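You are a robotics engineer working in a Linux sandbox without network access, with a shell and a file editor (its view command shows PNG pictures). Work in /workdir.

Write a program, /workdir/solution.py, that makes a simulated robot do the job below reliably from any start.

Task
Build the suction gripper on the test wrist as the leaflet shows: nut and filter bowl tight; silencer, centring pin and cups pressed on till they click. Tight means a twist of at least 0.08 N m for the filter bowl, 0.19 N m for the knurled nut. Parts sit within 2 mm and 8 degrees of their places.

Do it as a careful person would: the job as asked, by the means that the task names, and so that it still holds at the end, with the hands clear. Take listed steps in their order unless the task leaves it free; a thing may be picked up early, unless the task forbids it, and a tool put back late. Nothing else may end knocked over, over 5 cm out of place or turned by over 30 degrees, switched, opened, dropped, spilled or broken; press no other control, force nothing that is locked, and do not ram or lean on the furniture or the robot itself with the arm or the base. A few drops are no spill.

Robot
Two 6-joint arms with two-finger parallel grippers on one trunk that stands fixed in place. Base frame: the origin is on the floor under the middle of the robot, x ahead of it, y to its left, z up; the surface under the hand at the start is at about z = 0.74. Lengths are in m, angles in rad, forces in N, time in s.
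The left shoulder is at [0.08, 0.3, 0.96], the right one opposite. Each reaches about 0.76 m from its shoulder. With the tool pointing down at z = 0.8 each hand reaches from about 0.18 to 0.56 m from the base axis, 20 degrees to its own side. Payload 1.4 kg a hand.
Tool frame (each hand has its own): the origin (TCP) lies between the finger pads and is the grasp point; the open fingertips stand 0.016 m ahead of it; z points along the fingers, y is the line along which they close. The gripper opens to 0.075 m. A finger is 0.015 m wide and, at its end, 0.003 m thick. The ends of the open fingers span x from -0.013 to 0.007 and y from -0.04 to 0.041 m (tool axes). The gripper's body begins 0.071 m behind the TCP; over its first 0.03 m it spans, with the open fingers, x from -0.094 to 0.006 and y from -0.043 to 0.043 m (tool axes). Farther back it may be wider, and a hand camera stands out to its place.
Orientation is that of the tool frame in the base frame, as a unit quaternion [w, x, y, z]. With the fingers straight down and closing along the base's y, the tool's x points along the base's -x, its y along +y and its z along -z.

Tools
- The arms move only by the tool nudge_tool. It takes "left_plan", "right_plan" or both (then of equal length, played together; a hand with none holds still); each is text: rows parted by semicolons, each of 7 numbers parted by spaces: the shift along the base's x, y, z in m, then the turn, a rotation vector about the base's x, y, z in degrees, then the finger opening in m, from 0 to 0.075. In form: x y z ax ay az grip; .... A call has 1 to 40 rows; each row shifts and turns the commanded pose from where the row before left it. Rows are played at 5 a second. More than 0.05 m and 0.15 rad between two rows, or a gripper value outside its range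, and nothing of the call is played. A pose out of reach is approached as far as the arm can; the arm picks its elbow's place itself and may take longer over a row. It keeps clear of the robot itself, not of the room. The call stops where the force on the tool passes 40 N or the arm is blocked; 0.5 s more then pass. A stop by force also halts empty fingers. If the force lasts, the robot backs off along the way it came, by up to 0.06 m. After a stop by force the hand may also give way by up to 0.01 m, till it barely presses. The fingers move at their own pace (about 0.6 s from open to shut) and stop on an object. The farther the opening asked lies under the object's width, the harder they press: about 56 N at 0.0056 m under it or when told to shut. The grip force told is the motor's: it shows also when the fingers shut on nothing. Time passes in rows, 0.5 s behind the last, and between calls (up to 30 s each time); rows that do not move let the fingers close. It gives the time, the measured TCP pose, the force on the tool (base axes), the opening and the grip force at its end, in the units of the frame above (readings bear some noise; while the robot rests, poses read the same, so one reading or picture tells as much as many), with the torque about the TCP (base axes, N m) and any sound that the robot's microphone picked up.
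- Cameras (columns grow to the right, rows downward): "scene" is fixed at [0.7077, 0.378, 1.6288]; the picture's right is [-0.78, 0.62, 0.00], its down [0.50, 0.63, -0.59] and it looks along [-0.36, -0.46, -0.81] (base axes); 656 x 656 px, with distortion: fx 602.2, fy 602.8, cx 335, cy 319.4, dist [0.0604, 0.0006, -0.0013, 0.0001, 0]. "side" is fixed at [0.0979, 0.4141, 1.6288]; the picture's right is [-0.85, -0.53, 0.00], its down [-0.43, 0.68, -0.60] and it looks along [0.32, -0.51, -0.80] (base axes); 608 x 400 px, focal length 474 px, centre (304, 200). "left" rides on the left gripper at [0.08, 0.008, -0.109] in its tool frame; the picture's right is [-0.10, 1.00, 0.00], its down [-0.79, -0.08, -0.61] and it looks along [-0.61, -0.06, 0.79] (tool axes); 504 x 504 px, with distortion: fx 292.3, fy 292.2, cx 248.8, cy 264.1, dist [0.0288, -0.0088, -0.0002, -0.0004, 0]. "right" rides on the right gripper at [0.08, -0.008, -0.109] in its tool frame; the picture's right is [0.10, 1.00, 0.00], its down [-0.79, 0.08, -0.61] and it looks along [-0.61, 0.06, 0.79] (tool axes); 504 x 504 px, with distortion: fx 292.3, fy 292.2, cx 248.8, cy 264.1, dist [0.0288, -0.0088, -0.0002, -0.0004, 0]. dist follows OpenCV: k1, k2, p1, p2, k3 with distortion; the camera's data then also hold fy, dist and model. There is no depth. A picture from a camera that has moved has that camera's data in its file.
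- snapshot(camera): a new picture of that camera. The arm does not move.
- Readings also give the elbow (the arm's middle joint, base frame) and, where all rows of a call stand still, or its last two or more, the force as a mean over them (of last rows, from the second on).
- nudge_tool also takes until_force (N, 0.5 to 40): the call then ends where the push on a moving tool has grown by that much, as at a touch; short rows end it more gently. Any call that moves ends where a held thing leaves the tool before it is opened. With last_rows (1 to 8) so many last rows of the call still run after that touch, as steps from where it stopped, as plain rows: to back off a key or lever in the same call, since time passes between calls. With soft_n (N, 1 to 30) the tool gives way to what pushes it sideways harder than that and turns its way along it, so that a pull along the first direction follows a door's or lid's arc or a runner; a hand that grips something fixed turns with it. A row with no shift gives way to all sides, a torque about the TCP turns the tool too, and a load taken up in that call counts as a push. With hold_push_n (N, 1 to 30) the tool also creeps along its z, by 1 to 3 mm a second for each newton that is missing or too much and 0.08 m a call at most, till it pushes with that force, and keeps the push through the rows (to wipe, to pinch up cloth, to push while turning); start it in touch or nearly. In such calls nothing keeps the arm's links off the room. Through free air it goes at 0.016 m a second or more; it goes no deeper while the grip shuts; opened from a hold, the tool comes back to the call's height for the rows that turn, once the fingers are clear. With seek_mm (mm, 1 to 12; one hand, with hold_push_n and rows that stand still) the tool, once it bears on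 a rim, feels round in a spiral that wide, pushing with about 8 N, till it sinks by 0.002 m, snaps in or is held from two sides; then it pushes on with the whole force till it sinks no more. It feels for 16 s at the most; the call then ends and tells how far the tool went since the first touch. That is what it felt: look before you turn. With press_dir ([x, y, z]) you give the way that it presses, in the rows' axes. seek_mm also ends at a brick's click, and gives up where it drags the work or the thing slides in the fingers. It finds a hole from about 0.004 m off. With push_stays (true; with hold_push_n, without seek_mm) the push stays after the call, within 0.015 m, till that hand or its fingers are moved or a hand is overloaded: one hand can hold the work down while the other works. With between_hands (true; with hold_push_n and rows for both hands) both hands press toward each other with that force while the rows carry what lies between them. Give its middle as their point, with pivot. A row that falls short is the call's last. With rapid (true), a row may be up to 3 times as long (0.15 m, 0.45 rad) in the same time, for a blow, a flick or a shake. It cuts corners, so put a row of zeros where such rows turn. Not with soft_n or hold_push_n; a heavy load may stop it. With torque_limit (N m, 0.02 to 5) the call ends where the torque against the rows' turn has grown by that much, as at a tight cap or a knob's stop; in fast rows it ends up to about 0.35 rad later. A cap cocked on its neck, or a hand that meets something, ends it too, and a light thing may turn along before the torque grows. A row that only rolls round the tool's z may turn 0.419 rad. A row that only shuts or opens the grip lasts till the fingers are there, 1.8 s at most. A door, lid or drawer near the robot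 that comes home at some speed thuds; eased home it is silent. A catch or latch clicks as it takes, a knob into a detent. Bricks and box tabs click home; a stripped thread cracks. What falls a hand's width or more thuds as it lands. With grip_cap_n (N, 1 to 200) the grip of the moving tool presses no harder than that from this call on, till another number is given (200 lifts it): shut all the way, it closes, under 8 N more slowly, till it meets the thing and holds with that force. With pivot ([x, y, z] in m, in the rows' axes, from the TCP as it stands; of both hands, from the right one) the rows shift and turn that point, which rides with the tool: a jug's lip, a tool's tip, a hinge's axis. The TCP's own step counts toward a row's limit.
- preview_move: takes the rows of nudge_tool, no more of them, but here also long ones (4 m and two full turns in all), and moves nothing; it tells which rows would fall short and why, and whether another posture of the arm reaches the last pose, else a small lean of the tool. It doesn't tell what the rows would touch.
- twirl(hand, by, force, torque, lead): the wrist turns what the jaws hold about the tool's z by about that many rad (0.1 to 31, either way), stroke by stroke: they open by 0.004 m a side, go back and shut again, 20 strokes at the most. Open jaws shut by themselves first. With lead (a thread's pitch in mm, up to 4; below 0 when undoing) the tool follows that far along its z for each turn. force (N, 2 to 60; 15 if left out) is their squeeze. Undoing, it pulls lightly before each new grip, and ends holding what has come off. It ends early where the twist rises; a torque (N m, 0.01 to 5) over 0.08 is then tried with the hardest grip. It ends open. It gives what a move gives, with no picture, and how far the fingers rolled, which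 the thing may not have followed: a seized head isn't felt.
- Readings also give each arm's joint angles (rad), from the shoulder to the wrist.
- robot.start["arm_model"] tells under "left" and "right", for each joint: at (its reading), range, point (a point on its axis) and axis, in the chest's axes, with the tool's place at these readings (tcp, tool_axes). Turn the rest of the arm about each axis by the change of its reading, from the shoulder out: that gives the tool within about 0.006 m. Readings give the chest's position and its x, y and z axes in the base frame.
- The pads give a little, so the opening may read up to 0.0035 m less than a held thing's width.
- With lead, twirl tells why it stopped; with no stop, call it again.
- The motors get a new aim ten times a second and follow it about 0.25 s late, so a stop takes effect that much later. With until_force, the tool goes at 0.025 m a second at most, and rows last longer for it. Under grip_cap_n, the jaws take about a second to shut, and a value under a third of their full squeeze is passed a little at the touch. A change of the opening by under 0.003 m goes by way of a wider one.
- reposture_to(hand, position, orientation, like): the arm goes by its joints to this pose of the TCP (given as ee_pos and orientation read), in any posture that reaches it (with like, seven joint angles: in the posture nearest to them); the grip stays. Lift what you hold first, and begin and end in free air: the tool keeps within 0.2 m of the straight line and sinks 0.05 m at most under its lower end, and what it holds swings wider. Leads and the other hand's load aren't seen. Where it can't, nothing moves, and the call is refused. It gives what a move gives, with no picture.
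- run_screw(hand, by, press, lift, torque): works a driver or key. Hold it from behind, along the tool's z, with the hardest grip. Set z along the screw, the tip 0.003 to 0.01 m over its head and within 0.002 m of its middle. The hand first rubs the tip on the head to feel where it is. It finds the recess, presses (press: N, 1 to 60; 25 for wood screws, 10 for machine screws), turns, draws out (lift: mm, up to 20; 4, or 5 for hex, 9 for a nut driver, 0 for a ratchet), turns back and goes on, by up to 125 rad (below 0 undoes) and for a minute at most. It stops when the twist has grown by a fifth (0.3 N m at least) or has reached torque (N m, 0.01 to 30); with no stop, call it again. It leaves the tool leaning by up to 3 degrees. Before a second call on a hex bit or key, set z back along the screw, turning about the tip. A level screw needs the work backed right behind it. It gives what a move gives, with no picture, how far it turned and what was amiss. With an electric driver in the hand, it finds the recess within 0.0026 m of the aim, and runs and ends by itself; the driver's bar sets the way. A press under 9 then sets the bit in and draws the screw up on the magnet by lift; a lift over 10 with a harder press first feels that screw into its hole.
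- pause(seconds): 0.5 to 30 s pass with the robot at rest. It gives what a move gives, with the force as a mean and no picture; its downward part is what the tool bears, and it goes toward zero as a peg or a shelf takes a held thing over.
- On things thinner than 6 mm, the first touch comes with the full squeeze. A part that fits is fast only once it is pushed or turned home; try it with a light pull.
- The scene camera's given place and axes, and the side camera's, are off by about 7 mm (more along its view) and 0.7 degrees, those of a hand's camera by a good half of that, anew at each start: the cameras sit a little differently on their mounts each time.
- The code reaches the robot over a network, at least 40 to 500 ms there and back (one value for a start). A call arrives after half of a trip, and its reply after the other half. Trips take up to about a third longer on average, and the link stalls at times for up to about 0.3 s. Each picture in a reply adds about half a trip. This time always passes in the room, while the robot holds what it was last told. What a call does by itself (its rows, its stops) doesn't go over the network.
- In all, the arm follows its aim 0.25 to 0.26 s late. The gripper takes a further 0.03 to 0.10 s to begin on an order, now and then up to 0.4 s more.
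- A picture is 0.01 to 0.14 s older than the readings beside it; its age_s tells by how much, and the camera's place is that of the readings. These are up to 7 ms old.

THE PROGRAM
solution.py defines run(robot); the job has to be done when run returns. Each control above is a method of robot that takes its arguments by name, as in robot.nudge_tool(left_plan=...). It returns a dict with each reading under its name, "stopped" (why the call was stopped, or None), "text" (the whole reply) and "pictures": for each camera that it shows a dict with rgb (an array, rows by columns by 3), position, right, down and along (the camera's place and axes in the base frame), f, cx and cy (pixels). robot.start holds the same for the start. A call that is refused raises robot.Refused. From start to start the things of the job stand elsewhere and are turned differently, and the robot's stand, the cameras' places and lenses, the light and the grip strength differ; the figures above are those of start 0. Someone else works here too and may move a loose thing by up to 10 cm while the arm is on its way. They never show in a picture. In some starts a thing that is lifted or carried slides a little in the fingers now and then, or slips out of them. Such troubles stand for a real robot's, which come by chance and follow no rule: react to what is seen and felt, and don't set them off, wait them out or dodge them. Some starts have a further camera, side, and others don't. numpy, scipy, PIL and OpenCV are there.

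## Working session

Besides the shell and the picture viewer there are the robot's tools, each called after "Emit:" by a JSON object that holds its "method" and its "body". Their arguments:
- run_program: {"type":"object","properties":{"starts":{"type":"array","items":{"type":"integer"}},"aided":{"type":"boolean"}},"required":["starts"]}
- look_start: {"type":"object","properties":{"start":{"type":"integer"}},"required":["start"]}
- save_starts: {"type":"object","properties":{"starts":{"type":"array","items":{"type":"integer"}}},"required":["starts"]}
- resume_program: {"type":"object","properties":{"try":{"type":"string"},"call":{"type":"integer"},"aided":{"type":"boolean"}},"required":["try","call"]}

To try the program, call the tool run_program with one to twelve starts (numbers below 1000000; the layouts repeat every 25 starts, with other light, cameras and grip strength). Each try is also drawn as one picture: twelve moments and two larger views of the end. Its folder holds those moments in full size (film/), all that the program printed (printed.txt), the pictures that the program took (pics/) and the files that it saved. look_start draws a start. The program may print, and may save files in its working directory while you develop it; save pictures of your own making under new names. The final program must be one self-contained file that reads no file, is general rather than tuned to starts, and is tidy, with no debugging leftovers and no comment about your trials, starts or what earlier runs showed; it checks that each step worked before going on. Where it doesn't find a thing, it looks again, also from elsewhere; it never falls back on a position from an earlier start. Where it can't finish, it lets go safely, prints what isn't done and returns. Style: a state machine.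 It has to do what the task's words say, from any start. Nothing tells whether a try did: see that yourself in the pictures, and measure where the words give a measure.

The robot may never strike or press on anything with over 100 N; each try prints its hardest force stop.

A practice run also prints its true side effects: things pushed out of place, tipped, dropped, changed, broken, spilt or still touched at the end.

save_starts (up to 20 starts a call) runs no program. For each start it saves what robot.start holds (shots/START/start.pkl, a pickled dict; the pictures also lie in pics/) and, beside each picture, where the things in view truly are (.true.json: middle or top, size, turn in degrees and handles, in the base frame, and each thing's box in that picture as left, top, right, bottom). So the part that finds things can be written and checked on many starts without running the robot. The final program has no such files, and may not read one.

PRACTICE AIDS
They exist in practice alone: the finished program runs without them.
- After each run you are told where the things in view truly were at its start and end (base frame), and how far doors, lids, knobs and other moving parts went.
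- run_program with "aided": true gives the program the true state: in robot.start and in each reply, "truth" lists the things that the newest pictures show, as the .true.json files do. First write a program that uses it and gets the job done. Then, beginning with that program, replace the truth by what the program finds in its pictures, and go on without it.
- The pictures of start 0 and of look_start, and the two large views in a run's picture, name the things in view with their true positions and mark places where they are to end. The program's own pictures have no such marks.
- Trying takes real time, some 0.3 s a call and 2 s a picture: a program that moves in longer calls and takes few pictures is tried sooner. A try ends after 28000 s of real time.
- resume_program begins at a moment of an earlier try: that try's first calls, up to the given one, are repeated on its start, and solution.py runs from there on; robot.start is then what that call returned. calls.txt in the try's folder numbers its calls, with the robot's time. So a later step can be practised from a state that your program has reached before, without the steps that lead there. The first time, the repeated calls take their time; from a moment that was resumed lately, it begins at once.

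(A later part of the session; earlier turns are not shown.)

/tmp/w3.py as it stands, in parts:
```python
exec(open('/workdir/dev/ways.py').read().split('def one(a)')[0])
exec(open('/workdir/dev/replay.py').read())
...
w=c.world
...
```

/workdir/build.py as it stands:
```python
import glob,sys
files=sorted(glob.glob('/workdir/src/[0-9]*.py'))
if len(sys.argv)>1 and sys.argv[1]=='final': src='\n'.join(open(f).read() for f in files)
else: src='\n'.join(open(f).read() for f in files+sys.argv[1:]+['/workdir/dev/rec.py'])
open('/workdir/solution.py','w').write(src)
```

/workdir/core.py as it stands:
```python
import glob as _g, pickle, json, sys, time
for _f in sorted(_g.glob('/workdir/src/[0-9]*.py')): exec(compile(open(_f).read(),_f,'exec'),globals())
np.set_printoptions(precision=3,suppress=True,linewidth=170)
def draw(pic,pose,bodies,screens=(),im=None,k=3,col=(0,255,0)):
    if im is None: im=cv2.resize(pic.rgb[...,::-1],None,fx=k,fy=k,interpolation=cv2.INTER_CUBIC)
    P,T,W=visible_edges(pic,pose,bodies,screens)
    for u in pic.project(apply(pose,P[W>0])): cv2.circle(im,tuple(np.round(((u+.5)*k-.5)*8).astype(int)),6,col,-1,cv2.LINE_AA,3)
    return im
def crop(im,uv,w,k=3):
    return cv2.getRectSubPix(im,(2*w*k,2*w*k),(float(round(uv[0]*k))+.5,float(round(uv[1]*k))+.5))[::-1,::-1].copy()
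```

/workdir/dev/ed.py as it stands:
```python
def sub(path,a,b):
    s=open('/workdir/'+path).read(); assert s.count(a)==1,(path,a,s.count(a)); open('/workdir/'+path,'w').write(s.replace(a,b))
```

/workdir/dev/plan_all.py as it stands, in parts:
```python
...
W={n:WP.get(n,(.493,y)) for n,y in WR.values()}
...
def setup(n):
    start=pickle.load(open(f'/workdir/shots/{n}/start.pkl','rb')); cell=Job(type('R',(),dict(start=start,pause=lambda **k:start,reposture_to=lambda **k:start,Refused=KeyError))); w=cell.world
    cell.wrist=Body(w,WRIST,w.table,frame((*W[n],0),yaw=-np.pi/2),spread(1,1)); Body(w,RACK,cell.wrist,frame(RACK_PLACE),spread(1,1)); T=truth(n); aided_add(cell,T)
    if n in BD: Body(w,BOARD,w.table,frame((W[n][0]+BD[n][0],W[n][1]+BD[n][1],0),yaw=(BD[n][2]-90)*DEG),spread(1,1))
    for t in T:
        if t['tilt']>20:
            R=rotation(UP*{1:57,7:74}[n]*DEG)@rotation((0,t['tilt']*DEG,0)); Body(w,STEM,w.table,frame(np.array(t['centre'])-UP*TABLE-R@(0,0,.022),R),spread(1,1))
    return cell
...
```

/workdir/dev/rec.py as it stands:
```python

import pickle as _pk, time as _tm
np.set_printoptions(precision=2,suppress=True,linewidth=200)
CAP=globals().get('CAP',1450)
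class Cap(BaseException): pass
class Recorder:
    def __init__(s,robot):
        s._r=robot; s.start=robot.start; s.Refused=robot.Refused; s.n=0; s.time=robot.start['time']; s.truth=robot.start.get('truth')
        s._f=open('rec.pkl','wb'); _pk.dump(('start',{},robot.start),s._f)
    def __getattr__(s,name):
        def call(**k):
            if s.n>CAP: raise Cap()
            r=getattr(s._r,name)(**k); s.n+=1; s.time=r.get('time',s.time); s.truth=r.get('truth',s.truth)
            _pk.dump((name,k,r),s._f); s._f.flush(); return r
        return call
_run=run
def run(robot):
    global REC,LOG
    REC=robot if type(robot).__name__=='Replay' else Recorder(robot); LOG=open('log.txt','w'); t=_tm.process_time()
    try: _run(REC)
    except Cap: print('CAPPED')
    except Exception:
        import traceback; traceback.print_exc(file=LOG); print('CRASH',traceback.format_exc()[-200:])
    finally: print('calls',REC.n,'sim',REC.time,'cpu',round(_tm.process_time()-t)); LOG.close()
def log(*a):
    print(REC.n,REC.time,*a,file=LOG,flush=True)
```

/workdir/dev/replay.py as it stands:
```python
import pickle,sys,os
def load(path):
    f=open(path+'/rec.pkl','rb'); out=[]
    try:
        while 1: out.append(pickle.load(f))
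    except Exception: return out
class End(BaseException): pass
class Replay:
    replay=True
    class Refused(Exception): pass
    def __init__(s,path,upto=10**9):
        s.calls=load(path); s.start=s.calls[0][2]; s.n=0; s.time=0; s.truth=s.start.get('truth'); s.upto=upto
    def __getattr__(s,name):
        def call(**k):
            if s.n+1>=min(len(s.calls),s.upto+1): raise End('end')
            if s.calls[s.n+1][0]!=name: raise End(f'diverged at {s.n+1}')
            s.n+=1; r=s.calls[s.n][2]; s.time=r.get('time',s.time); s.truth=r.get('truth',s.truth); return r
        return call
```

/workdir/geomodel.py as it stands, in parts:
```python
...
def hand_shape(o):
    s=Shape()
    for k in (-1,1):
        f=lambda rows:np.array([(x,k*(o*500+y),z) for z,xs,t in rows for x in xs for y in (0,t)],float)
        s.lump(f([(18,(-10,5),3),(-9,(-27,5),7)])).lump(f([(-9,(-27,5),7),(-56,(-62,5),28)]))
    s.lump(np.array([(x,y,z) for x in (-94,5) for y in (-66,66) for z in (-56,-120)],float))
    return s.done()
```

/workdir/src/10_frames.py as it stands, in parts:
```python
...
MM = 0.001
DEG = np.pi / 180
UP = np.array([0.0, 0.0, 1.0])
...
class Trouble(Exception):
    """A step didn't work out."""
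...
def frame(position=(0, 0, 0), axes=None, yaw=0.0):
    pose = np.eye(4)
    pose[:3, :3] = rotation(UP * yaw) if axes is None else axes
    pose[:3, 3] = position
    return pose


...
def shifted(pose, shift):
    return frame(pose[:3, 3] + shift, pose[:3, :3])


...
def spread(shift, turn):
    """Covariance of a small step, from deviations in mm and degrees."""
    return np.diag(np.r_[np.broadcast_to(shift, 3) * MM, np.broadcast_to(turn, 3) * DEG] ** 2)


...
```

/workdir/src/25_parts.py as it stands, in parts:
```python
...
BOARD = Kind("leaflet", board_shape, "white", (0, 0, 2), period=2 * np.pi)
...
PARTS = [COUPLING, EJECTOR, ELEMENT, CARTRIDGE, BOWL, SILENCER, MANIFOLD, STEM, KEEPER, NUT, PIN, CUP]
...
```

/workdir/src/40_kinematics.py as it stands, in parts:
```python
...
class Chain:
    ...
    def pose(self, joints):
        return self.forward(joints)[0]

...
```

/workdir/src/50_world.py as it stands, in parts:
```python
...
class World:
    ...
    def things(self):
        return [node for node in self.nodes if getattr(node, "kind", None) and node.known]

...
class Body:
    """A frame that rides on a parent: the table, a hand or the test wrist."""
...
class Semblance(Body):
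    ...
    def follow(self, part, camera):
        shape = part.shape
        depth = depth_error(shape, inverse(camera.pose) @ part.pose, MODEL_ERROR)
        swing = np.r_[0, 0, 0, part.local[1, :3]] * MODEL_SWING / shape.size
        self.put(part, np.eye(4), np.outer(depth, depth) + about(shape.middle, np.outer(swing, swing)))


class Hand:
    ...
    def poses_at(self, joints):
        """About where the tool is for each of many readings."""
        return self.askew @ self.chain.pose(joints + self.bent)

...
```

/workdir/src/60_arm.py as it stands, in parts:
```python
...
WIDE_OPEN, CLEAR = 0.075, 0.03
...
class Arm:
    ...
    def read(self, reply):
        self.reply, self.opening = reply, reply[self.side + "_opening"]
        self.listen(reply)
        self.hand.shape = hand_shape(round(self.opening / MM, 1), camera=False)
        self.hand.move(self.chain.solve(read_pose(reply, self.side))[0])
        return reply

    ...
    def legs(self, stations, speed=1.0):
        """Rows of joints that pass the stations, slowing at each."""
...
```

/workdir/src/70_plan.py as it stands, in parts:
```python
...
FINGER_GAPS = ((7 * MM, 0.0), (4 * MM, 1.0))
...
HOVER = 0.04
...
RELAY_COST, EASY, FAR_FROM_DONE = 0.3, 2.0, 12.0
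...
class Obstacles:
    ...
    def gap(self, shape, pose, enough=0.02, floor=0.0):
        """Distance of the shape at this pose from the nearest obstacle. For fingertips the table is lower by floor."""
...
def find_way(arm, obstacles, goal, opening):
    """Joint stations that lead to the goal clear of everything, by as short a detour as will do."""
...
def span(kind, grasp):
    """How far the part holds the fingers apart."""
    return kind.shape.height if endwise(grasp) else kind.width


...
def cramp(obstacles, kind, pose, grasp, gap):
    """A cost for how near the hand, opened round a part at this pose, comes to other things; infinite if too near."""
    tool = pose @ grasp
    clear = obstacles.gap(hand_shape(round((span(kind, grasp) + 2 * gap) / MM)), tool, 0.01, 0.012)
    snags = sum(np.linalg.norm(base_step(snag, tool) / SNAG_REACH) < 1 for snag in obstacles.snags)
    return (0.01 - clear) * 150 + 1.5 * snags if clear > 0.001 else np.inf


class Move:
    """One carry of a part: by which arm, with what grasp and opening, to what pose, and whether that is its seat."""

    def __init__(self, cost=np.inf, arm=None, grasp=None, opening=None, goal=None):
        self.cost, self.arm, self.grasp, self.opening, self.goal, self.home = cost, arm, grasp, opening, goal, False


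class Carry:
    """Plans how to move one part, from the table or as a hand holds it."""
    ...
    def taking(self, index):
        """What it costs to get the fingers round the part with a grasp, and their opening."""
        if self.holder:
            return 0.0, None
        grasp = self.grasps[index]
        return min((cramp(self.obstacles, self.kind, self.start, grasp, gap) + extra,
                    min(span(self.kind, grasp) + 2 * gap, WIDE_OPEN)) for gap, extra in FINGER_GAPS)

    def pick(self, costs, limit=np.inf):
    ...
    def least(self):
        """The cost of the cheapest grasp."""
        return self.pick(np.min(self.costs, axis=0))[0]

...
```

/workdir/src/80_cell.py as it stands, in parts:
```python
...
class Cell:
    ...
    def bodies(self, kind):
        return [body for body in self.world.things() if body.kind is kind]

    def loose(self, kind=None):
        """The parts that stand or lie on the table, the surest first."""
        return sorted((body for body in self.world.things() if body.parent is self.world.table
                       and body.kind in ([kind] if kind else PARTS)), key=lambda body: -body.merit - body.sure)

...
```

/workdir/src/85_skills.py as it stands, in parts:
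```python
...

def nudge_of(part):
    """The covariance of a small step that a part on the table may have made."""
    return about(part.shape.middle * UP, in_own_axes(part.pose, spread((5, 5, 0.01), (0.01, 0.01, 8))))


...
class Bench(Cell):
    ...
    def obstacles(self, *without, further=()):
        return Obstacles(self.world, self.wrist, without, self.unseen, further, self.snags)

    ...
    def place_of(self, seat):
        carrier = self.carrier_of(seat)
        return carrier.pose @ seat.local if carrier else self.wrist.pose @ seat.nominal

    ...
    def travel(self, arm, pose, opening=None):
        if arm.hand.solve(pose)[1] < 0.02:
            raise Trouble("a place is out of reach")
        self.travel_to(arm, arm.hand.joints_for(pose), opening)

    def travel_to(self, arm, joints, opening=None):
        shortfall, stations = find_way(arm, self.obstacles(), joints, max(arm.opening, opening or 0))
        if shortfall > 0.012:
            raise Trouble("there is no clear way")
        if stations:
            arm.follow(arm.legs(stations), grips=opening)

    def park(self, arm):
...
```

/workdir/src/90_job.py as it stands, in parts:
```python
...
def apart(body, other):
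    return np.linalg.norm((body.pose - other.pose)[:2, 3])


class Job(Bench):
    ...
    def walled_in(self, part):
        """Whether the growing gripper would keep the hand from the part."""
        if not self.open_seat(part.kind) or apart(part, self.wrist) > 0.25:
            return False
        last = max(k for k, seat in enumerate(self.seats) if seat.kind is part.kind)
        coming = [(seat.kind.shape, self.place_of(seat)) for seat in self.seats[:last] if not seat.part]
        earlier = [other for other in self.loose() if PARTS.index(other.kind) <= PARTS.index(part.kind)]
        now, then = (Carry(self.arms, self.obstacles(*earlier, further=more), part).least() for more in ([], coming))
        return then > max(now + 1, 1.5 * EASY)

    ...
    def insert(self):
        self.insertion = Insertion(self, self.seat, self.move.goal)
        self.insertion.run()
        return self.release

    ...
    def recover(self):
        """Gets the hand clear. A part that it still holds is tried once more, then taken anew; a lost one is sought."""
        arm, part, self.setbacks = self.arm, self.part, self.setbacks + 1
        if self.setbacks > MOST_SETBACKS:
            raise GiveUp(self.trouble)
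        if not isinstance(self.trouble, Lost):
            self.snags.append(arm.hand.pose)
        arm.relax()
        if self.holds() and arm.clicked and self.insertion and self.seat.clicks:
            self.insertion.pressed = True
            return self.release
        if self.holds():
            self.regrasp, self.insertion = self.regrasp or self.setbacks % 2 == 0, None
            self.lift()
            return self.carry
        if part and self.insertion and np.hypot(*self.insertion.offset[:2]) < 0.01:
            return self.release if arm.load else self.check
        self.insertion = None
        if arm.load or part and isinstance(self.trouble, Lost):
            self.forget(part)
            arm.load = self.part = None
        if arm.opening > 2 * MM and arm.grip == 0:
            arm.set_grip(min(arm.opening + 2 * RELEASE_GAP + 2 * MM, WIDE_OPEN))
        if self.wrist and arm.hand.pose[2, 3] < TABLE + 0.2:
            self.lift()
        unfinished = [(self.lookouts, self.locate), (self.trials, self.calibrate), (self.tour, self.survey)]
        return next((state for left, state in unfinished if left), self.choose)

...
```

```bash
cd /workdir && export OMP_NUM_THREADS=1 OPENBLAS_NUM_THREADS=1 && python - <<'E'
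import sys
sys.path.insert(0,'/workdir/dev')
from ed import sub
sub('src/70_plan.py','''class Move:
''','''def shaft(obstacles, tool, opening):
    """A cost for how narrow the way is that leads straight down to a tool pose; infinite if its end is barred."""
    gaps = [obstacles.gap(hand_shape(round(opening / MM)), shifted(tool, UP * HOVER * k), 0.016)
            for k in (1, 1.7, 2.4, 3.1, 3.8)]
    return (0.016 - min(gaps)) * 100 if gaps[0] > 0.001 else np.inf


class Move:
''')
sub('src/70_plan.py','''        return min((cramp(self.obstacles, self.kind, self.start, grasp, gap) + extra,
                    min(span(self.kind, grasp) + 2 * gap, WIDE_OPEN)) for gap, extra in FINGER_GAPS)
''','''        cost, opening = min((cramp(self.obstacles, self.kind, self.start, grasp, gap) + extra,
                             min(span(self.kind, grasp) + 2 * gap, WIDE_OPEN)) for gap, extra in FINGER_GAPS)
        return cost + (cost < np.inf and shaft(self.obstacles, self.start @ grasp, opening)), opening
''')
sub('src/85_skills.py','''def nudge_of(part):''','''class Barred(Trouble):
    """The hand can't get to a pose."""

    def __init__(self, pose):
        super().__init__("there is no clear way")
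        self.pose = pose


def nudge_of(part):''')
sub('src/85_skills.py','''            raise Trouble("a place is out of reach")
        self.travel_to(''','''            raise Barred(pose)
        self.travel_to(''')
sub('src/85_skills.py','''        shortfall, stations = find_way(arm, self.obstacles(), joints, max(arm.opening, opening or 0))
        if shortfall > 0.012:
            raise Trouble("there is no clear way")
        if stations:
            arm.follow(arm.legs(stations), grips=opening)
''','''        """A narrow way is taken slowly, and a very narrow one only once others have been tried."""
        shortfall, stations = find_way(arm, self.obstacles(), joints, max(arm.opening, opening or 0))
        if shortfall > min(12 + 2 * len(self.snags), 20) * MM:
            raise Barred(arm.hand.poses_at(joints))
        if stations:
            arm.follow(arm.legs(stations, 1.0 if shortfall < 8 * MM else 0.4), grips=opening)
''')
sub('src/90_job.py','''        if not isinstance(self.trouble, Lost):
            self.snags.append(arm.hand.pose)
''','''        print(f"Setback: {self.trouble}.")
        if not isinstance(self.trouble, Lost):
            self.snags.append(self.trouble.pose if isinstance(self.trouble, Barred) else arm.hand.pose)
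''')
sub('src/90_job.py','return then > max(now + 1, 1.5 * EASY)','return then > max(now + 1, EASY)')
E
/usr/bin/env time -v python /tmp/w3.py 2>&1 | grep -vE "^\s+(Page|Swaps|File|Socket|Signals|Average|Major|Minor|Volunt|Involunt|Exit|Command|System|Percent)" || python /tmp/w3.py
```

```text
env: ‘time’: No such file or directory
```

```bash
cd /workdir && export OMP_NUM_THREADS=1 OPENBLAS_NUM_THREADS=1 && timeout 570 python dev/ways.py $(for k in $(seq 0 24); do echo $k:1; done)
```

```text
  0:1 cup> bod> 6s
  1:1 ste> ste> 13s
  2:1 bod> cou> pla> [cup [ 0.581 -0.269] r20 to 8 on 10] 8s
  3:1 ste> cou> man> 7s
  4:1 ele> ste> 9s
  5:1 bod> ste> pla> 6s
  6:1 nut> cup> bod> pla> 7s
  7:1 ste> ste> man> pla> [cup [ 0.585 -0.12 ] r25 to 11 on 7] 12s
  8:1 cou> bod> 8s
  9:1 [cup [ 0.54  -0.375] r5 to 11 on 13] 8s
 10:1 cup> man> [ste [ 0.578 -0.306] r15 to 6 on 1] 10s
 11:1 sil> bod> pla> cup> 10s
 12:1 ele> pla> 9s
 13:1 sil> ste> 8s
 14:1 ste> cou> sil> pla> 11s
 15:1 cou> bod> pla> 9s
 16:1 ste> ste> 8s
 17:1 7s
 18:1 cup> ele> ste> 14s
 19:1 ste> 5s
 20:1 cou> man> 7s
 21:1 7s
 22:1 car> cou> bod> 12s
 23:1 bod> pla> [cup [ 0.582 -0.065] r30 to 0 on 7] 8s
 24:1 cou> pla> cup> 12s
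```

```bash
cd /workdir && export OMP_NUM_THREADS=1 OPENBLAS_NUM_THREADS=1 && python /tmp/w3.py | grep -E "cup|way"; cat > /tmp/w4.py <<'E'
exec(open('/workdir/dev/ways.py').read().split('def one(a)')[0])
def one(n):
    c=setup(n); w=c.world; c.unseen=0; s='%d'%n
    if not c.bodies(BOARD): Body(w,BOARD,w.table,frame((W[n][0]+.17,W[n][1]-.02,0),yaw=-90*DEG),spread(1,1))
    for b in w.things(): b.sure=True
    for part in c.loose():
        if apart(part,c.wrist)>.25: continue
        last = max(k for k, seat in enumerate(c.seats) if seat.kind is part.kind)
        coming = [(seat.kind.shape, c.place_of(seat)) for seat in c.seats[:last] if not seat.part]
        earlier = [other for other in c.loose() if PARTS.index(other.kind) <= PARTS.index(part.kind)]
        a,b=[round(float(Carry(c.arms, c.obstacles(*earlier, further=more), part).least()),2) for more in ([], coming)]
        if b>a+.3: s+=' %s %s %s>%s'%(part.kind.name.split()[-1],(part.pose-c.wrist.pose)[:2,3],a,b)
    return s
import multiprocessing as mp
for s in mp.Pool(2).imap(one,range(25)):
    if len(s)>3: print(s)
E
python /tmp/w4.py
```

```text
[('suction cup', array([ 0.549, -0.378]))]
suction cup [ 0.29  -0.322] [0.35, 0.35]
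cup stem [ 0.273 -0.228] [0.29, 0.29]
suction cup [ 0.376 -0.349] [0.1, 0.2]
suction cup [ 0.549 -0.378] [0.6, 2.2]
cup stem [ 0.578 -0.305] [0.28, 1.03]
suction cup [ 0.597 -0.458] [0.38, 0.38]
[ 0.549 -0.378] r5 cost 2.4 True yaw -10.0 [4, 8, 9, 5, 11, 13, 10, 8, 18, 30] way 15.4
[ 0.597 -0.458] r20 cost 0.5 True yaw -18.0 [20, 23, 30, 30, 30, 30, 30, 30, 30, 30] way 0.0
0 bowl [0.036 0.118] 0.39>0.73 cup [0.096 0.028] 0.83>5.02
1 stem [ 0.096 -0.021] 0.35>1.58 nut [-0.035  0.103] 0.09>1.28 stem [ 0.054 -0.081] 1.75>inf
2 body [0.097 0.163] 4.4>inf stem [ 0.107 -0.005] 0.41>1.31 cup [ 0.088 -0.066] 0.23>1.14
3 stem [ 0.097 -0.006] 0.59>2.04
4 silencer [0.11 0.03] 0.63>1.0 cup [ 0.104 -0.06 ] 1.52>2.17
5 stem [0.06  0.085] 0.59>1.72 stem [ 0.114 -0.029] 0.64>1.0 cup [-0.104 -0.049] 0.08>0.44
6 plate [-0.007  0.129] 0.23>1.26 nut [0.11 0.03] 1.05>2.84 cup [-0.034 -0.073] 1.19>3.59
7 element [0.132 0.034] 1.91>2.54 cup [ 0.092 -0.068] 0.46>1.17 stem [ 0.024 -0.086] 2.31>inf
9 nut [-0.045  0.105] 0.08>1.15 cup [ 0.099 -0.024] 0.21>0.78
10 stem [ 0.085 -0.003] 0.31>1.17 cup [ 0.056 -0.075] 0.64>4.12
11 silencer [0.037 0.105] 0.51>2.39 cup [-0.033  0.108] 0.16>1.2
12 stem [ 0.099 -0.035] 0.94>1.52 bowl [-0.024 -0.117] 0.1>1.07
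13 cup [-0.087  0.   ] 0.13>1.3
14 stem [0.021 0.104] 0.22>1.96 stem [0.108 0.026] 1.53>2.72
15 stem [0.103 0.037] 1.03>1.54 cup [-0.046  0.11 ] 0.09>1.0
16 stem [0.088 0.019] 0.46>2.88 stem [-0.086  0.079] 0.07>0.42 stem [ 0.094 -0.055] 0.97>2.14
18 stem [ 0.115 -0.031] 1.85>2.5 stem [0.032 0.094] 0.14>1.01 cup [0.119 0.013] 1.05>2.32
19 cartridge [ 0.134 -0.041] 0.6>1.03 stem [0.08  0.026] 0.21>inf
20 stem [-0.008  0.104] 0.12>1.5
21 cartridge [-0.025 -0.107] 0.09>0.65 nut [0.111 0.07 ] 0.61>1.14 cup [-0.054  0.093] 0.09>1.19
22 cartridge [0.083 0.027] 0.9>2.23 stem [0.122 0.025] 1.47>2.18 bowl [0.024 0.105] 0.15>0.7 cup [-0.051 -0.102] 0.1>0.73
23 bowl [ 0.121 -0.013] 1.47>2.05 pin [-0.036 -0.105] 0.1>1.15 cup [ 0.089 -0.062] 0.62>1.86
24 stem [0.12  0.007] 0.58>1.21 pin [ 0.091 -0.063] 0.27>0.7
```

```bash
cd /workdir && export OMP_NUM_THREADS=1 OPENBLAS_NUM_THREADS=1 && python build.py dev/trace.py && (python dev/mock.py 1 > /tmp/mock.out 2>&1 &) ; cat > /tmp/w5.py <<'E'
exec(open('/workdir/core.py').read())
import resource
class End(BaseException): pass
class R:
    class Refused(Exception): pass
    def __init__(s): s.f=open('/workdir/runs/033_start210/rec.pkl','rb'); s.start=pickle.load(s.f)[2]; s.n=0
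    def __getattr__(s,name):
        def call(**k):
            n,_,r=pickle.load(s.f); s.n+=1
            if n!=name or s.n>130: raise End()
            return r
        return call
r=R()
try: run(r)
except End: pass
print(r.n,resource.getrusage(resource.RUSAGE_SELF).ru_maxrss/1024)
E
python /tmp/w5.py; sleep 45; cat /tmp/mock.out; grep -c TROUBLE /tmp/mock/log.txt
```

```text
67 275.41796875
The suction gripper is built.
calls 769 sim 1156.0 cpu 17
0
```

```bash
cd /workdir && python build.py final && awk 'length>120' solution.py; cp solution.py dev/final_v2.py && cp -r src /tmp/src_v2 && rm -f runs/033_start210/rec.pkl.bak
```

```text
(no output)
```

Emit:
{"method": "run_program", "body": {"starts": [211,212,213,215,216,218,222,224,235,209,202,207]}}

```text
start 211: the program ran to its end; ended at 1819 s after 1106 calls; force stops 0; side effects: none; picture: runs/034_start211/film.png
truly, at the start (base frame, m): coupling middle [0.594, 0.154, 0.749], turned -159.0 degrees; ejector body middle [0.332, 0.231, 0.762], turned 174.0 degrees; nozzle cartridge middle [0.269, -0.208, 0.755], turned 92.0 degrees; filter element middle [0.574, -0.167, 0.75], turned -133.0 degrees; manifold middle [0.314, -0.122, 0.746], turned 13.0 degrees; keeper plate middle [0.476, 0.176, 0.744], turned -54.0 degrees; cup stem middle [0.466, 0.057, 0.762], turned -100.0 degrees; cup stem middle [0.592, -0.02, 0.762], turned -123.0 degrees; cup stem middle [0.322, -0.23, 0.762], turned 34.0 degrees; cup stem middle [0.362, -0.298, 0.762], turned 165.0 degrees; silencer middle [0.53, 0.002, 0.754], turned 70.0 degrees; filter bowl middle [0.635, -0.26, 0.757], turned 8.0 degrees; knurled nut middle [0.507, 0.075, 0.751], turned 81.0 degrees; centring pin middle [0.632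, -0.342, 0.752], turned -131.0 degrees; suction cup middle [0.373, 0.064, 0.751], turned 78.0 degrees; suction cup middle [0.46, 0.005, 0.751], turned 22.0 degrees
truly, at the end (base frame, m): coupling middle [0.493, -0.103, 0.804], turned -91.0 degrees; ejector body middle [0.493, -0.103, 0.829], turned -91.0 degrees; nozzle cartridge middle [0.492, -0.159, 0.83], turned 55.0 degrees; filter element middle [0.494, -0.047, 0.845], turned -122.0 degrees; manifold middle [0.493, -0.103, 0.835], turned -90.0 degrees; keeper plate middle [0.493, -0.103, 0.848], turned -90.0 degrees; cup stem middle [0.467, -0.077, 0.853], turned -146.0 degrees; cup stem middle [0.467, -0.128, 0.853], turned -169.0 degrees; cup stem middle [0.518, -0.128, 0.853], turned 34.0 degrees; cup stem middle [0.518, -0.077, 0.853], turned -169.0 degrees; silencer middle [0.492, -0.159, 0.843], turned 45.0 degrees; filter bowl middle [0.494, -0.047, 0.846], turned 30.0 degrees; knurled nut middle [0.493, -0.103, 0.863], turned -33.0 degrees; centring pin middle [0.493, -0.103, 0.889], turned -93.0 degrees; suction cup middle [0.467, -0.077, 0.878], turned 9.0 degrees; suction cup middle [0.518, -0.077, 0.878], turned 26.0 degrees
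Setback: the hand doesn't get down to the filter element.
Setback: the filter bowl isn't where it was.
The suction gripper is built.

start 212: the program ran to its end; ended at 1648 s after 950 calls; force stops 0; side effects: none; picture: runs/034_start212/film.png
truly, at the start (base frame, m): coupling middle [0.6, 0.058, 0.749], turned -173.0 degrees; ejector body middle [0.418, 0.126, 0.762], turned -128.0 degrees; nozzle cartridge middle [0.546, -0.15, 0.755], turned 66.0 degrees; filter element middle [0.252, -0.328, 0.75], turned -79.0 degrees; manifold middle [0.419, 0.303, 0.746], turned -133.0 degrees; keeper plate middle [0.625, 0.233, 0.744], turned 44.0 degrees; cup stem middle [0.487, -0.3, 0.762], turned -142.0 degrees; cup stem middle [0.592, -0.038, 0.762], turned -118.0 degrees; cup stem middle [0.591, -0.195, 0.762], turned -156.0 degrees; cup stem middle [0.412, -0.322, 0.762], turned -155.0 degrees; silencer middle [0.418, -0.281, 0.754], turned -161.0 degrees; filter bowl middle [0.469, -0.12, 0.757], turned 96.0 degrees; knurled nut middle [0.275, 0.009, 0.751], turned 172.0 degrees; centring pin middle [0.392, -0.197, 0.752], turned -178.0 degrees; suction cup middle [0.323, -0.145, 0.751], turned 51.0 degrees; suction cup middle [0.336, 0.009, 0.751], turned -7.0 degrees
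truly, at the end (base frame, m): coupling middle [0.493, -0.003, 0.804], turned -90.0 degrees; ejector body middle [0.493, -0.003, 0.829], turned -90.0 degrees; nozzle cartridge middle [0.493, -0.059, 0.83], turned 80.0 degrees; filter element middle [0.493, 0.053, 0.845], turned 36.0 degrees; manifold middle [0.493, -0.003, 0.835], turned -89.0 degrees; keeper plate middle [0.493, -0.003, 0.848], turned 91.0 degrees; cup stem middle [0.467, 0.022, 0.853], turned -55.0 degrees; cup stem middle [0.518, 0.023, 0.853], turned -123.0 degrees; cup stem middle [0.519, -0.028, 0.853], turned -123.0 degrees; cup stem middle [0.468, -0.029, 0.853], turned -123.0 degrees; silencer middle [0.493, -0.059, 0.843], turned -130.0 degrees; filter bowl middle [0.493, 0.053, 0.846], turned 76.0 degrees; knurled nut middle [0.493, -0.003, 0.863], turned 60.0 degrees; centring pin middle [0.493, -0.003, 0.889], turned -174.0 degrees; suction cup middle [0.468, -0.029, 0.878], turned 37.0 degrees; suction cup middle [0.519, -0.028, 0.878], turned 4.0 degrees
The suction gripper is built.

start 213: the program ran to its end; ended at 1798 s after 1007 calls; force stops 0; side effects: none; picture: runs/034_start213/film.png
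truly, at the start (base frame, m): coupling middle [0.334, -0.071, 0.749], turned -134.0 degrees; ejector body middle [0.36, 0.186, 0.762], turned -7.0 degrees; nozzle cartridge middle [0.598, 0.025, 0.755], turned 131.0 degrees; filter element middle [0.61, -0.059, 0.75], turned 135.0 degrees; manifold middle [0.353, 0.338, 0.746], turned 105.0 degrees; keeper plate middle [0.552, 0.187, 0.744], turned -80.0 degrees; cup stem middle [0.239, -0.194, 0.762], turned -121.0 degrees; cup stem middle [0.402, -0.214, 0.762], turned -143.0 degrees; cup stem middle [0.464, -0.162, 0.762], turned 18.0 degrees; cup stem middle [0.576, -0.274, 0.762], turned -4.0 degrees; silencer middle [0.245, 0.133, 0.754], turned -93.0 degrees; filter bowl middle [0.3, -0.262, 0.757], turned -171.0 degrees; knurled nut middle [0.46, 0.312, 0.751], turned 52.0 degrees; centring pin middle [0.679, -0.313, 0.752], turned -161.0 degrees; suction cup middle [0.406, -0.003, 0.751], turned 12.0 degrees; suction cup middle [0.358, -0.178, 0.751], turned 105.0 degrees
truly, at the end (base frame, m): coupling middle [0.493, -0.003, 0.804], turned -92.0 degrees; ejector body middle [0.493, -0.003, 0.829], turned -92.0 degrees; nozzle cartridge middle [0.491, -0.059, 0.83], turned 124.0 degrees; filter element middle [0.495, 0.053, 0.845], turned 146.0 degrees; manifold middle [0.493, -0.003, 0.835], turned 89.0 degrees; keeper plate middle [0.493, -0.003, 0.848], turned -92.0 degrees; cup stem middle [0.468, 0.023, 0.853], turned -148.0 degrees; cup stem middle [0.519, 0.022, 0.853], turned -126.0 degrees; cup stem middle [0.518, -0.029, 0.853], turned 32.0 degrees; cup stem middle [0.467, -0.028, 0.853], turned 10.0 degrees; silencer middle [0.491, -0.059, 0.843], turned -91.0 degrees; filter bowl middle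 [0.495, 0.053, 0.846], turned 164.0 degrees; knurled nut middle [0.493, -0.003, 0.863], turned -88.0 degrees; centring pin middle [0.493, -0.003, 0.889], turned -141.0 degrees; suction cup middle [0.518, -0.029, 0.878], turned -38.0 degrees; suction cup middle [0.467, -0.028, 0.878], turned 108.0 degrees
Setback: the ejector body isn't where it was.
Setback: stopped in row 12 (left hand): the held thing left the tool; the commanded pose is now the measured one.
The suction gripper is built.

start 215: the program ran to its end; ended at 1528 s after 943 calls; force stops 0; side effects: none; picture: runs/034_start215/film.png
truly, at the start (base frame, m): coupling middle [0.318, 0.017, 0.749], turned 90.0 degrees; ejector body middle [0.31, 0.114, 0.762], turned -13.0 degrees; nozzle cartridge middle [0.424, -0.312, 0.755], turned 153.0 degrees; filter element middle [0.333, -0.254, 0.75], turned -141.0 degrees; manifold middle [0.503, 0.181, 0.746], turned 8.0 degrees; keeper plate middle [0.63, 0.263, 0.744], turned 30.0 degrees; cup stem middle [0.596, 0.034, 0.762], turned -90.0 degrees; cup stem middle [0.429, -0.27, 0.762], turned -18.0 degrees; cup stem middle [0.469, -0.191, 0.762], turned -160.0 degrees; cup stem middle [0.605, -0.281, 0.762], turned 80.0 degrees; silencer middle [0.285, -0.231, 0.754], turned -128.0 degrees; filter bowl middle [0.369, -0.058, 0.757], turned 48.0 degrees; knurled nut middle [0.302, 0.298, 0.751], turned -56.0 degrees; centring pin middle [0.464, -0.253, 0.752], turned -77.0 degrees; suction cup middle [0.447, 0.107, 0.751], turned -27.0 degrees; suction cup middle [0.27, -0.133, 0.751], turned -105.0 degrees
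truly, at the end (base frame, m): coupling middle [0.493, -0.003, 0.804], turned -90.0 degrees; ejector body middle [0.493, -0.003, 0.829], turned -90.0 degrees; nozzle cartridge middle [0.493, -0.059, 0.83], turned -178.0 degrees; filter element middle [0.493, 0.053, 0.845], turned -131.0 degrees; manifold middle [0.493, -0.003, 0.835], turned 91.0 degrees; keeper plate middle [0.493, -0.003, 0.848], turned 1.0 degrees; cup stem middle [0.519, -0.028, 0.853], turned -78.0 degrees; cup stem middle [0.518, 0.023, 0.853], turned 12.0 degrees; cup stem middle [0.467, 0.022, 0.853], turned -123.0 degrees; cup stem middle [0.468, -0.029, 0.853], turned 102.0 degrees; silencer middle [0.493, -0.059, 0.843], turned -137.0 degrees; filter bowl middle [0.493, 0.053, 0.846], turned 64.0 degrees; knurled nut middle [0.493, -0.003, 0.863], turned 73.0 degrees; centring pin middle [0.493, -0.003, 0.889], turned -49.0 degrees; suction cup middle [0.518, 0.023, 0.878], turned -25.0 degrees; suction cup middle [0.519, -0.028, 0.878], turned -136.0 degrees
The suction gripper is built.

start 216: the program ran to its end; ended at 1915 s after 943 calls; force stops 0; side effects: none; picture: runs/034_start216/film.png
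truly, at the start (base frame, m): coupling middle [0.333, 0.235, 0.749], turned -170.0 degrees; ejector body middle [0.348, 0.372, 0.762], turned -28.0 degrees; nozzle cartridge middle [0.455, -0.041, 0.755], turned 85.0 degrees; filter element middle [0.394, 0.24, 0.75], turned 134.0 degrees; manifold middle [0.326, 0.067, 0.746], turned -17.0 degrees; keeper plate middle [0.589, 0.274, 0.744], turned 176.0 degrees; cup stem middle [0.581, 0.116, 0.762], turned -63.0 degrees; cup stem middle [0.253, -0.203, 0.762], turned 96.0 degrees; cup stem middle [0.407, 0.176, 0.762], turned -130.0 degrees; cup stem middle [0.587, 0.042, 0.762], turned -36.0 degrees; silencer middle [0.632, -0.221, 0.754], turned -16.0 degrees; filter bowl middle [0.43, 0.005, 0.757], turned 164.0 degrees; knurled nut middle [0.525, 0.403, 0.751], turned 146.0 degrees; centring pin middle [0.391, -0.181, 0.752], turned -21.0 degrees; suction cup middle [0.348, -0.041, 0.751], turned 54.0 degrees; suction cup middle [0.34, -0.129, 0.751], turned -62.0 degrees
truly, at the end (base frame, m): coupling middle [0.493, 0.097, 0.804], turned -92.0 degrees; ejector body middle [0.493, 0.097, 0.829], turned -91.0 degrees; nozzle cartridge middle [0.492, 0.041, 0.83], turned 100.0 degrees; filter element middle [0.494, 0.153, 0.845], turned 145.0 degrees; manifold middle [0.493, 0.097, 0.835], turned 90.0 degrees; keeper plate middle [0.493, 0.097, 0.848], turned 179.0 degrees; cup stem middle [0.519, 0.123, 0.853], turned -57.0 degrees; cup stem middle [0.518, 0.072, 0.853], turned 146.0 degrees; cup stem middle [0.467, 0.072, 0.853], turned 168.0 degrees; cup stem middle [0.468, 0.123, 0.853], turned -55.0 degrees; silencer middle [0.492, 0.041, 0.843], turned 17.0 degrees; filter bowl middle [0.494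, 0.153, 0.846], turned 129.0 degrees; knurled nut middle [0.493, 0.097, 0.863], turned -6.0 degrees; centring pin middle [0.493, 0.097, 0.889], turned 30.0 degrees; suction cup middle [0.518, 0.072, 0.878], turned 81.0 degrees; suction cup middle [0.467, 0.072, 0.878], turned 28.0 degrees
The suction gripper is built.

start 218: the program ran to its end; ended at 1671 s after 1018 calls; force stops 0; side effects: none; picture: runs/034_start218/film.png
truly, at the start (base frame, m): coupling middle [0.273, -0.106, 0.749], turned -100.0 degrees; ejector body middle [0.427, 0.178, 0.762], turned 76.0 degrees; nozzle cartridge middle [0.361, -0.206, 0.755], turned 0.0 degrees; filter element middle [0.386, -0.271, 0.75], turned 4.0 degrees; manifold middle [0.391, -0.109, 0.746], turned 35.0 degrees; keeper plate middle [0.489, 0.35, 0.744], turned 133.0 degrees; cup stem middle [0.523, -0.283, 0.766], turned 60.0 degrees; cup stem middle [0.608, 0.016, 0.762], turned -47.0 degrees; cup stem middle [0.525, 0.141, 0.762], turned -53.0 degrees; cup stem middle [0.611, -0.208, 0.762], turned 109.0 degrees; silencer middle [0.322, 0.056, 0.754], turned -13.0 degrees; filter bowl middle [0.622, -0.053, 0.757], turned -68.0 degrees; knurled nut middle [0.262, 0.378, 0.751], turned 134.0 degrees; centring pin middle [0.42, -0.233, 0.752], turned 113.0 degrees; suction cup middle [0.611, -0.133, 0.751], turned 17.0 degrees; suction cup middle [0.612, 0.06, 0.751], turned 5.0 degrees
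truly, at the end (base frame, m): coupling middle [0.493, 0.047, 0.804], turned -91.0 degrees; ejector body middle [0.493, 0.047, 0.829], turned -91.0 degrees; nozzle cartridge middle [0.492, -0.009, 0.83], turned 10.0 degrees; filter element middle [0.494, 0.103, 0.845], turned 52.0 degrees; manifold middle [0.493, 0.047, 0.835], turned 90.0 degrees; keeper plate middle [0.493, 0.047, 0.848], turned 90.0 degrees; cup stem middle [0.467, 0.022, 0.853], turned 81.0 degrees; cup stem middle [0.518, 0.022, 0.853], turned -57.0 degrees; cup stem middle [0.468, 0.073, 0.854], turned -146.0 degrees; cup stem middle [0.518, 0.073, 0.853], turned 146.0 degrees; silencer middle [0.492, -0.009, 0.843], turned 18.0 degrees; filter bowl middle [0.494, 0.103, 0.846], turned -32.0 degrees; knurled nut middle [0.493, 0.047, 0.863], turned -66.0 degrees; centring pin middle [0.493, 0.047, 0.889], turned 133.0 degrees; suction cup middle [0.518, 0.073, 0.878], turned 52.0 degrees; suction cup middle [0.467, 0.022, 0.878], turned 49.0 degrees
Setback: the hand doesn't get down to the cup stem.
The suction gripper is built.

start 222: the program ran to its end; ended at 1715 s after 965 calls; force stops 0; side effects: none; picture: runs/034_start222/film.png
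truly, at the start (base frame, m): coupling middle [0.346, 0.051, 0.749], turned 105.0 degrees; ejector body middle [0.391, 0.182, 0.762], turned 96.0 degrees; nozzle cartridge middle [0.576, 0.024, 0.755], turned -101.0 degrees; filter element middle [0.304, -0.089, 0.75], turned 117.0 degrees; manifold middle [0.295, 0.258, 0.746], turned -135.0 degrees; keeper plate middle [0.541, 0.207, 0.744], turned -89.0 degrees; cup stem middle [0.615, 0.022, 0.762], turned -150.0 degrees; cup stem middle [0.419, -0.191, 0.762], turned 42.0 degrees; cup stem middle [0.592, -0.057, 0.762], turned -156.0 degrees; cup stem middle [0.389, -0.261, 0.762], turned 67.0 degrees; silencer middle [0.412, 0.03, 0.754], turned -88.0 degrees; filter bowl middle [0.517, 0.102, 0.757], turned 41.0 degrees; knurled nut middle [0.572, 0.122, 0.751], turned 43.0 degrees; centring pin middle [0.605, -0.275, 0.752], turned 48.0 degrees; suction cup middle [0.377, -0.307, 0.751], turned 131.0 degrees; suction cup middle [0.442, -0.105, 0.751], turned 65.0 degrees
truly, at the end (base frame, m): coupling middle [0.493, -0.003, 0.804], turned -92.0 degrees; ejector body middle [0.493, -0.003, 0.829], turned -92.0 degrees; nozzle cartridge middle [0.491, -0.059, 0.83], turned -125.0 degrees; filter element middle [0.495, 0.053, 0.845], turned 148.0 degrees; manifold middle [0.493, -0.003, 0.835], turned -91.0 degrees; keeper plate middle [0.493, -0.003, 0.848], turned -91.0 degrees; cup stem middle [0.519, 0.022, 0.853], turned -125.0 degrees; cup stem middle [0.468, 0.023, 0.853], turned 78.0 degrees; cup stem middle [0.518, -0.029, 0.853], turned -170.0 degrees; cup stem middle [0.467, -0.028, 0.853], turned 78.0 degrees; silencer middle [0.491, -0.059, 0.843], turned -132.0 degrees; filter bowl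 middle [0.495, 0.053, 0.845], turned 98.0 degrees; knurled nut middle [0.493, -0.003, 0.863], turned -134.0 degrees; centring pin middle [0.493, -0.003, 0.889], turned 94.0 degrees; suction cup middle [0.518, -0.029, 0.878], turned 154.0 degrees; suction cup middle [0.519, 0.022, 0.878], turned 55.0 degrees
The suction gripper is built.

start 224: the program ran to its end; ended at 1584 s after 848 calls; force stops 0; side effects: none; picture: runs/034_start224/film.png
truly, at the start (base frame, m): coupling middle [0.478, -0.022, 0.749], turned 163.0 degrees; ejector body middle [0.346, -0.299, 0.762], turned 35.0 degrees; nozzle cartridge middle [0.467, -0.565, 0.755], turned 47.0 degrees; filter element middle [0.403, -0.171, 0.75], turned 98.0 degrees; manifold middle [0.292, 0.017, 0.746], turned 36.0 degrees; keeper plate middle [0.586, -0.03, 0.744], turned -180.0 degrees; cup stem middle [0.62, -0.119, 0.762], turned -146.0 degrees; cup stem middle [0.376, -0.466, 0.762], turned 149.0 degrees; cup stem middle [0.613, -0.296, 0.762], turned 69.0 degrees; cup stem middle [0.518, -0.185, 0.762], turned 8.0 degrees; silencer middle [0.361, -0.549, 0.754], turned 180.0 degrees; filter bowl middle [0.465, -0.616, 0.757], turned 15.0 degrees; knurled nut middle [0.431, -0.108, 0.751], turned 131.0 degrees; centring pin middle [0.584, -0.366, 0.752], turned 127.0 degrees; suction cup middle [0.317, -0.469, 0.751], turned 29.0 degrees; suction cup middle [0.598, -0.622, 0.751], turned 39.0 degrees
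truly, at the end (base frame, m): coupling middle [0.493, -0.303, 0.804], turned -92.0 degrees; ejector body middle [0.493, -0.303, 0.829], turned -91.0 degrees; nozzle cartridge middle [0.492, -0.359, 0.83], turned 72.0 degrees; filter element middle [0.494, -0.247, 0.845], turned 91.0 degrees; manifold middle [0.493, -0.303, 0.835], turned -92.0 degrees; keeper plate middle [0.493, -0.303, 0.848], turned 178.0 degrees; cup stem middle [0.519, -0.278, 0.853], turned 167.0 degrees; cup stem middle [0.467, -0.327, 0.853], turned 167.0 degrees; cup stem middle [0.468, -0.276, 0.853], turned 122.0 degrees; cup stem middle [0.518, -0.329, 0.853], turned -36.0 degrees; silencer middle [0.492, -0.359, 0.843], turned -146.0 degrees; filter bowl middle [0.495, -0.247, 0.846], turned 47.0 degrees; knurled nut middle [0.493, -0.303, 0.863], turned -7.0 degrees; centring pin middle [0.493, -0.303, 0.889], turned 71.0 degrees; suction cup middle [0.467, -0.327, 0.878], turned 102.0 degrees; suction cup middle [0.519, -0.278, 0.878], turned 96.0 degrees
Setback: the ejector body isn't where it was.
The suction gripper is built.

start 235: the program ran to its end; ended at 1511 s after 877 calls; force stops 0; side effects: none; picture: runs/034_start235/film.png
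truly, at the start (base frame, m): coupling middle [0.417, -0.012, 0.749], turned 47.0 degrees; ejector body middle [0.528, -0.198, 0.762], turned 167.0 degrees; nozzle cartridge middle [0.604, -0.377, 0.755], turned 71.0 degrees; filter element middle [0.33, -0.376, 0.75], turned 56.0 degrees; manifold middle [0.537, 0.035, 0.746], turned 80.0 degrees; keeper plate middle [0.575, -0.097, 0.744], turned 0.0 degrees; cup stem middle [0.578, -0.306, 0.762], turned -91.0 degrees; cup stem middle [0.437, -0.618, 0.762], turned -46.0 degrees; cup stem middle [0.273, -0.228, 0.762], turned -158.0 degrees; cup stem middle [0.266, -0.416, 0.762], turned 152.0 degrees; silencer middle [0.458, -0.456, 0.754], turned 50.0 degrees; filter bowl middle [0.372, -0.563, 0.757], turned -35.0 degrees; knurled nut middle [0.355, -0.088, 0.751], turned -153.0 degrees; centring pin middle [0.317, -0.573, 0.752], turned 160.0 degrees; suction cup middle [0.376, -0.349, 0.751], turned 107.0 degrees; suction cup middle [0.549, -0.378, 0.751], turned 110.0 degrees
truly, at the end (base frame, m): coupling middle [0.493, -0.303, 0.804], turned -91.0 degrees; ejector body middle [0.493, -0.303, 0.829], turned -91.0 degrees; nozzle cartridge middle [0.492, -0.359, 0.83], turned 33.0 degrees; filter element middle [0.494, -0.247, 0.845], turned 86.0 degrees; manifold middle [0.493, -0.303, 0.835], turned 88.0 degrees; keeper plate middle [0.493, -0.303, 0.848], turned -2.0 degrees; cup stem middle [0.518, -0.329, 0.853], turned -171.0 degrees; cup stem middle [0.519, -0.278, 0.853], turned 9.0 degrees; cup stem middle [0.468, -0.277, 0.853], turned -178.0 degrees; cup stem middle [0.467, -0.327, 0.853], turned -159.0 degrees; silencer middle [0.492, -0.359, 0.843], turned 78.0 degrees; filter bowl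 middle [0.494, -0.247, 0.846], turned 2.0 degrees; knurled nut middle [0.493, -0.303, 0.863], turned 85.0 degrees; centring pin middle [0.493, -0.303, 0.889], turned -152.0 degrees; suction cup middle [0.518, -0.329, 0.878], turned 141.0 degrees; suction cup middle [0.468, -0.277, 0.878], turned 161.0 degrees
The suction gripper is built.

start 209: the program ran to its end; ended at 1296 s after 798 calls; force stops 0; side effects: none; picture: runs/034_start209/film.png
truly, at the start (base frame, m): coupling middle [0.279, -0.218, 0.749], turned -41.0 degrees; ejector body middle [0.528, -0.067, 0.762], turned -159.0 degrees; nozzle cartridge middle [0.324, -0.597, 0.755], turned 147.0 degrees; filter element middle [0.232, -0.528, 0.75], turned 116.0 degrees; manifold middle [0.244, -0.068, 0.746], turned 14.0 degrees; keeper plate middle [0.387, -0.086, 0.744], turned -36.0 degrees; cup stem middle [0.533, -0.327, 0.762], turned 74.0 degrees; cup stem middle [0.365, -0.179, 0.762], turned 99.0 degrees; cup stem middle [0.355, -0.43, 0.762], turned 4.0 degrees; cup stem middle [0.513, -0.45, 0.762], turned 1.0 degrees; silencer middle [0.379, -0.551, 0.754], turned -112.0 degrees; filter bowl middle [0.266, -0.665, 0.757], turned -170.0 degrees; knurled nut middle [0.396, -0.246, 0.751], turned -95.0 degrees; centring pin middle [0.228, -0.319, 0.752], turned -11.0 degrees; suction cup middle [0.549, -0.507, 0.751], turned -47.0 degrees; suction cup middle [0.54, -0.375, 0.751], turned 171.0 degrees
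truly, at the end (base frame, m): coupling middle [0.443, -0.353, 0.804], turned -92.0 degrees; ejector body middle [0.443, -0.353, 0.829], turned -91.0 degrees; nozzle cartridge middle [0.442, -0.409, 0.83], turned 168.0 degrees; filter element middle [0.444, -0.298, 0.845], turned 123.0 degrees; manifold middle [0.443, -0.353, 0.835], turned 88.0 degrees; keeper plate middle [0.443, -0.353, 0.848], turned -92.0 degrees; cup stem middle [0.467, -0.379, 0.853], turned 17.0 degrees; cup stem middle [0.418, -0.327, 0.854], turned 77.0 degrees; cup stem middle [0.416, -0.378, 0.853], turned 30.0 degrees; cup stem middle [0.469, -0.328, 0.853], turned 9.0 degrees; silencer middle [0.442, -0.409, 0.843], turned -85.0 degrees; filter bowl middle [0.444, -0.297, 0.846], turned -104.0 degrees; knurled nut middle [0.443, -0.353, 0.863], turned 63.0 degrees; centring pin middle [0.443, -0.353, 0.889], turned -41.0 degrees; suction cup middle [0.418, -0.327, 0.878], turned -73.0 degrees; suction cup middle [0.469, -0.328, 0.878], turned 136.0 degrees
Setback: stopped in row 9 (right hand): the held thing left the tool; the commanded pose is now the measured one.
The suction gripper is built.

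start 202: the program ran to its end; ended at 1760 s after 890 calls; force stops 0; side effects: none; picture: runs/034_start202/film.png
truly, at the start (base frame, m): coupling middle [0.478, -0.052, 0.749], turned 158.0 degrees; ejector body middle [0.59, -0.04, 0.762], turned 67.0 degrees; nozzle cartridge middle [0.345, -0.375, 0.755], turned -135.0 degrees; filter element middle [0.306, -0.353, 0.75], turned 160.0 degrees; manifold middle [0.299, 0.124, 0.746], turned 42.0 degrees; keeper plate middle [0.613, 0.11, 0.744], turned -26.0 degrees; cup stem middle [0.32, -0.204, 0.762], turned 88.0 degrees; cup stem middle [0.298, -0.404, 0.762], turned -52.0 degrees; cup stem middle [0.278, -0.215, 0.762], turned -116.0 degrees; cup stem middle [0.6, -0.208, 0.762], turned -115.0 degrees; silencer middle [0.434, -0.354, 0.754], turned 11.0 degrees; filter bowl middle [0.387, -0.271, 0.757], turned -43.0 degrees; knurled nut middle [0.49, 0.05, 0.751], turned 20.0 degrees; centring pin middle [0.382, -0.501, 0.752], turned -133.0 degrees; suction cup middle [0.259, -0.485, 0.751], turned 35.0 degrees; suction cup middle [0.581, -0.269, 0.751], turned -37.0 degrees
truly, at the end (base frame, m): coupling middle [0.493, -0.203, 0.804], turned -92.0 degrees; ejector body middle [0.493, -0.203, 0.829], turned -92.0 degrees; nozzle cartridge middle [0.491, -0.259, 0.83], turned -114.0 degrees; filter element middle [0.495, -0.147, 0.845], turned -174.0 degrees; manifold middle [0.493, -0.203, 0.835], turned -93.0 degrees; keeper plate middle [0.493, -0.203, 0.848], turned -94.0 degrees; cup stem middle [0.466, -0.227, 0.853], turned 75.0 degrees; cup stem middle [0.517, -0.23, 0.853], turned 7.0 degrees; cup stem middle [0.469, -0.176, 0.853], turned -150.0 degrees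; cup stem middle [0.52, -0.179, 0.853], turned -128.0 degrees; silencer middle [0.491, -0.259, 0.843], turned 22.0 degrees; filter bowl middle [0.495, -0.147, 0.846], turned -34.0 degrees; knurled nut middle [0.493, -0.203, 0.863], turned -110.0 degrees; centring pin middle [0.493, -0.203, 0.889], turned -84.0 degrees; suction cup middle [0.466, -0.227, 0.878], turned 121.0 degrees; suction cup middle [0.517, -0.23, 0.878], turned -100.0 degrees
Setback: the filter element isn't where it was.
The suction gripper is built.

start 207: the program ran to its end; ended at 1353 s after 681 calls; force stops 0; side effects: none; picture: runs/034_start207/film.png
truly, at the start (base frame, m): coupling middle [0.38, -0.118, 0.749], turned 165.0 degrees; ejector body middle [0.433, 0.181, 0.762], turned -138.0 degrees; nozzle cartridge middle [0.476, -0.403, 0.755], turned -29.0 degrees; filter element middle [0.625, -0.018, 0.75], turned 73.0 degrees; manifold middle [0.297, 0.231, 0.746], turned 49.0 degrees; keeper plate middle [0.569, 0.156, 0.744], turned 0.0 degrees; cup stem middle [0.523, -0.118, 0.751], turned 11.0 degrees; cup stem middle [0.327, -0.256, 0.762], turned -69.0 degrees; cup stem middle [0.586, -0.355, 0.762], turned -91.0 degrees; cup stem middle [0.645, -0.102, 0.762], turned -39.0 degrees; silencer middle [0.321, -0.028, 0.754], turned -115.0 degrees; filter bowl middle [0.257, -0.342, 0.757], turned -87.0 degrees; knurled nut middle [0.319, 0.059, 0.751], turned -143.0 degrees; centring pin middle [0.375, -0.249, 0.752], turned -21.0 degrees; suction cup middle [0.287, 0.143, 0.751], turned 149.0 degrees; suction cup middle [0.315, -0.21, 0.751], turned 60.0 degrees
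truly, at the end (base frame, m): coupling middle [0.493, -0.053, 0.805], turned -92.0 degrees; ejector body middle [0.493, -0.053, 0.829], turned -93.0 degrees; nozzle cartridge middle [0.49, -0.109, 0.83], turned 10.0 degrees; filter element middle [0.495, 0.003, 0.845], turned 19.0 degrees; manifold middle [0.493, -0.053, 0.835], turned -92.0 degrees; keeper plate middle [0.569, 0.156, 0.744], turned 0.0 degrees; cup stem middle [0.523, -0.118, 0.751], turned 11.0 degrees; cup stem middle [0.517, -0.079, 0.854], turned -61.0 degrees; cup stem middle [0.468, -0.027, 0.854], turned -46.0 degrees; cup stem middle [0.519, -0.028, 0.854], turned -87.0 degrees; silencer middle [0.49, -0.109, 0.843], turned -153.0 degrees; filter bowl middle [0.495, 0.003, 0.846], turned -152.0 degrees; knurled nut middle [0.319, 0.059, 0.751], turned -143.0 degrees; centring pin middle [0.375, -0.249, 0.752], turned -21.0 degrees; suction cup middle [0.287, 0.143, 0.751], turned 149.0 degrees; suction cup middle [0.315, -0.21, 0.751], turned 60.0 degrees
Setback: the cup stem isn't where it was.
Giving up: the cup stem wasn't found.
Not done: cup stem, keeper plate, knurled nut, centring pin, suction cup, suction cup, suction cup, suction cup
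```

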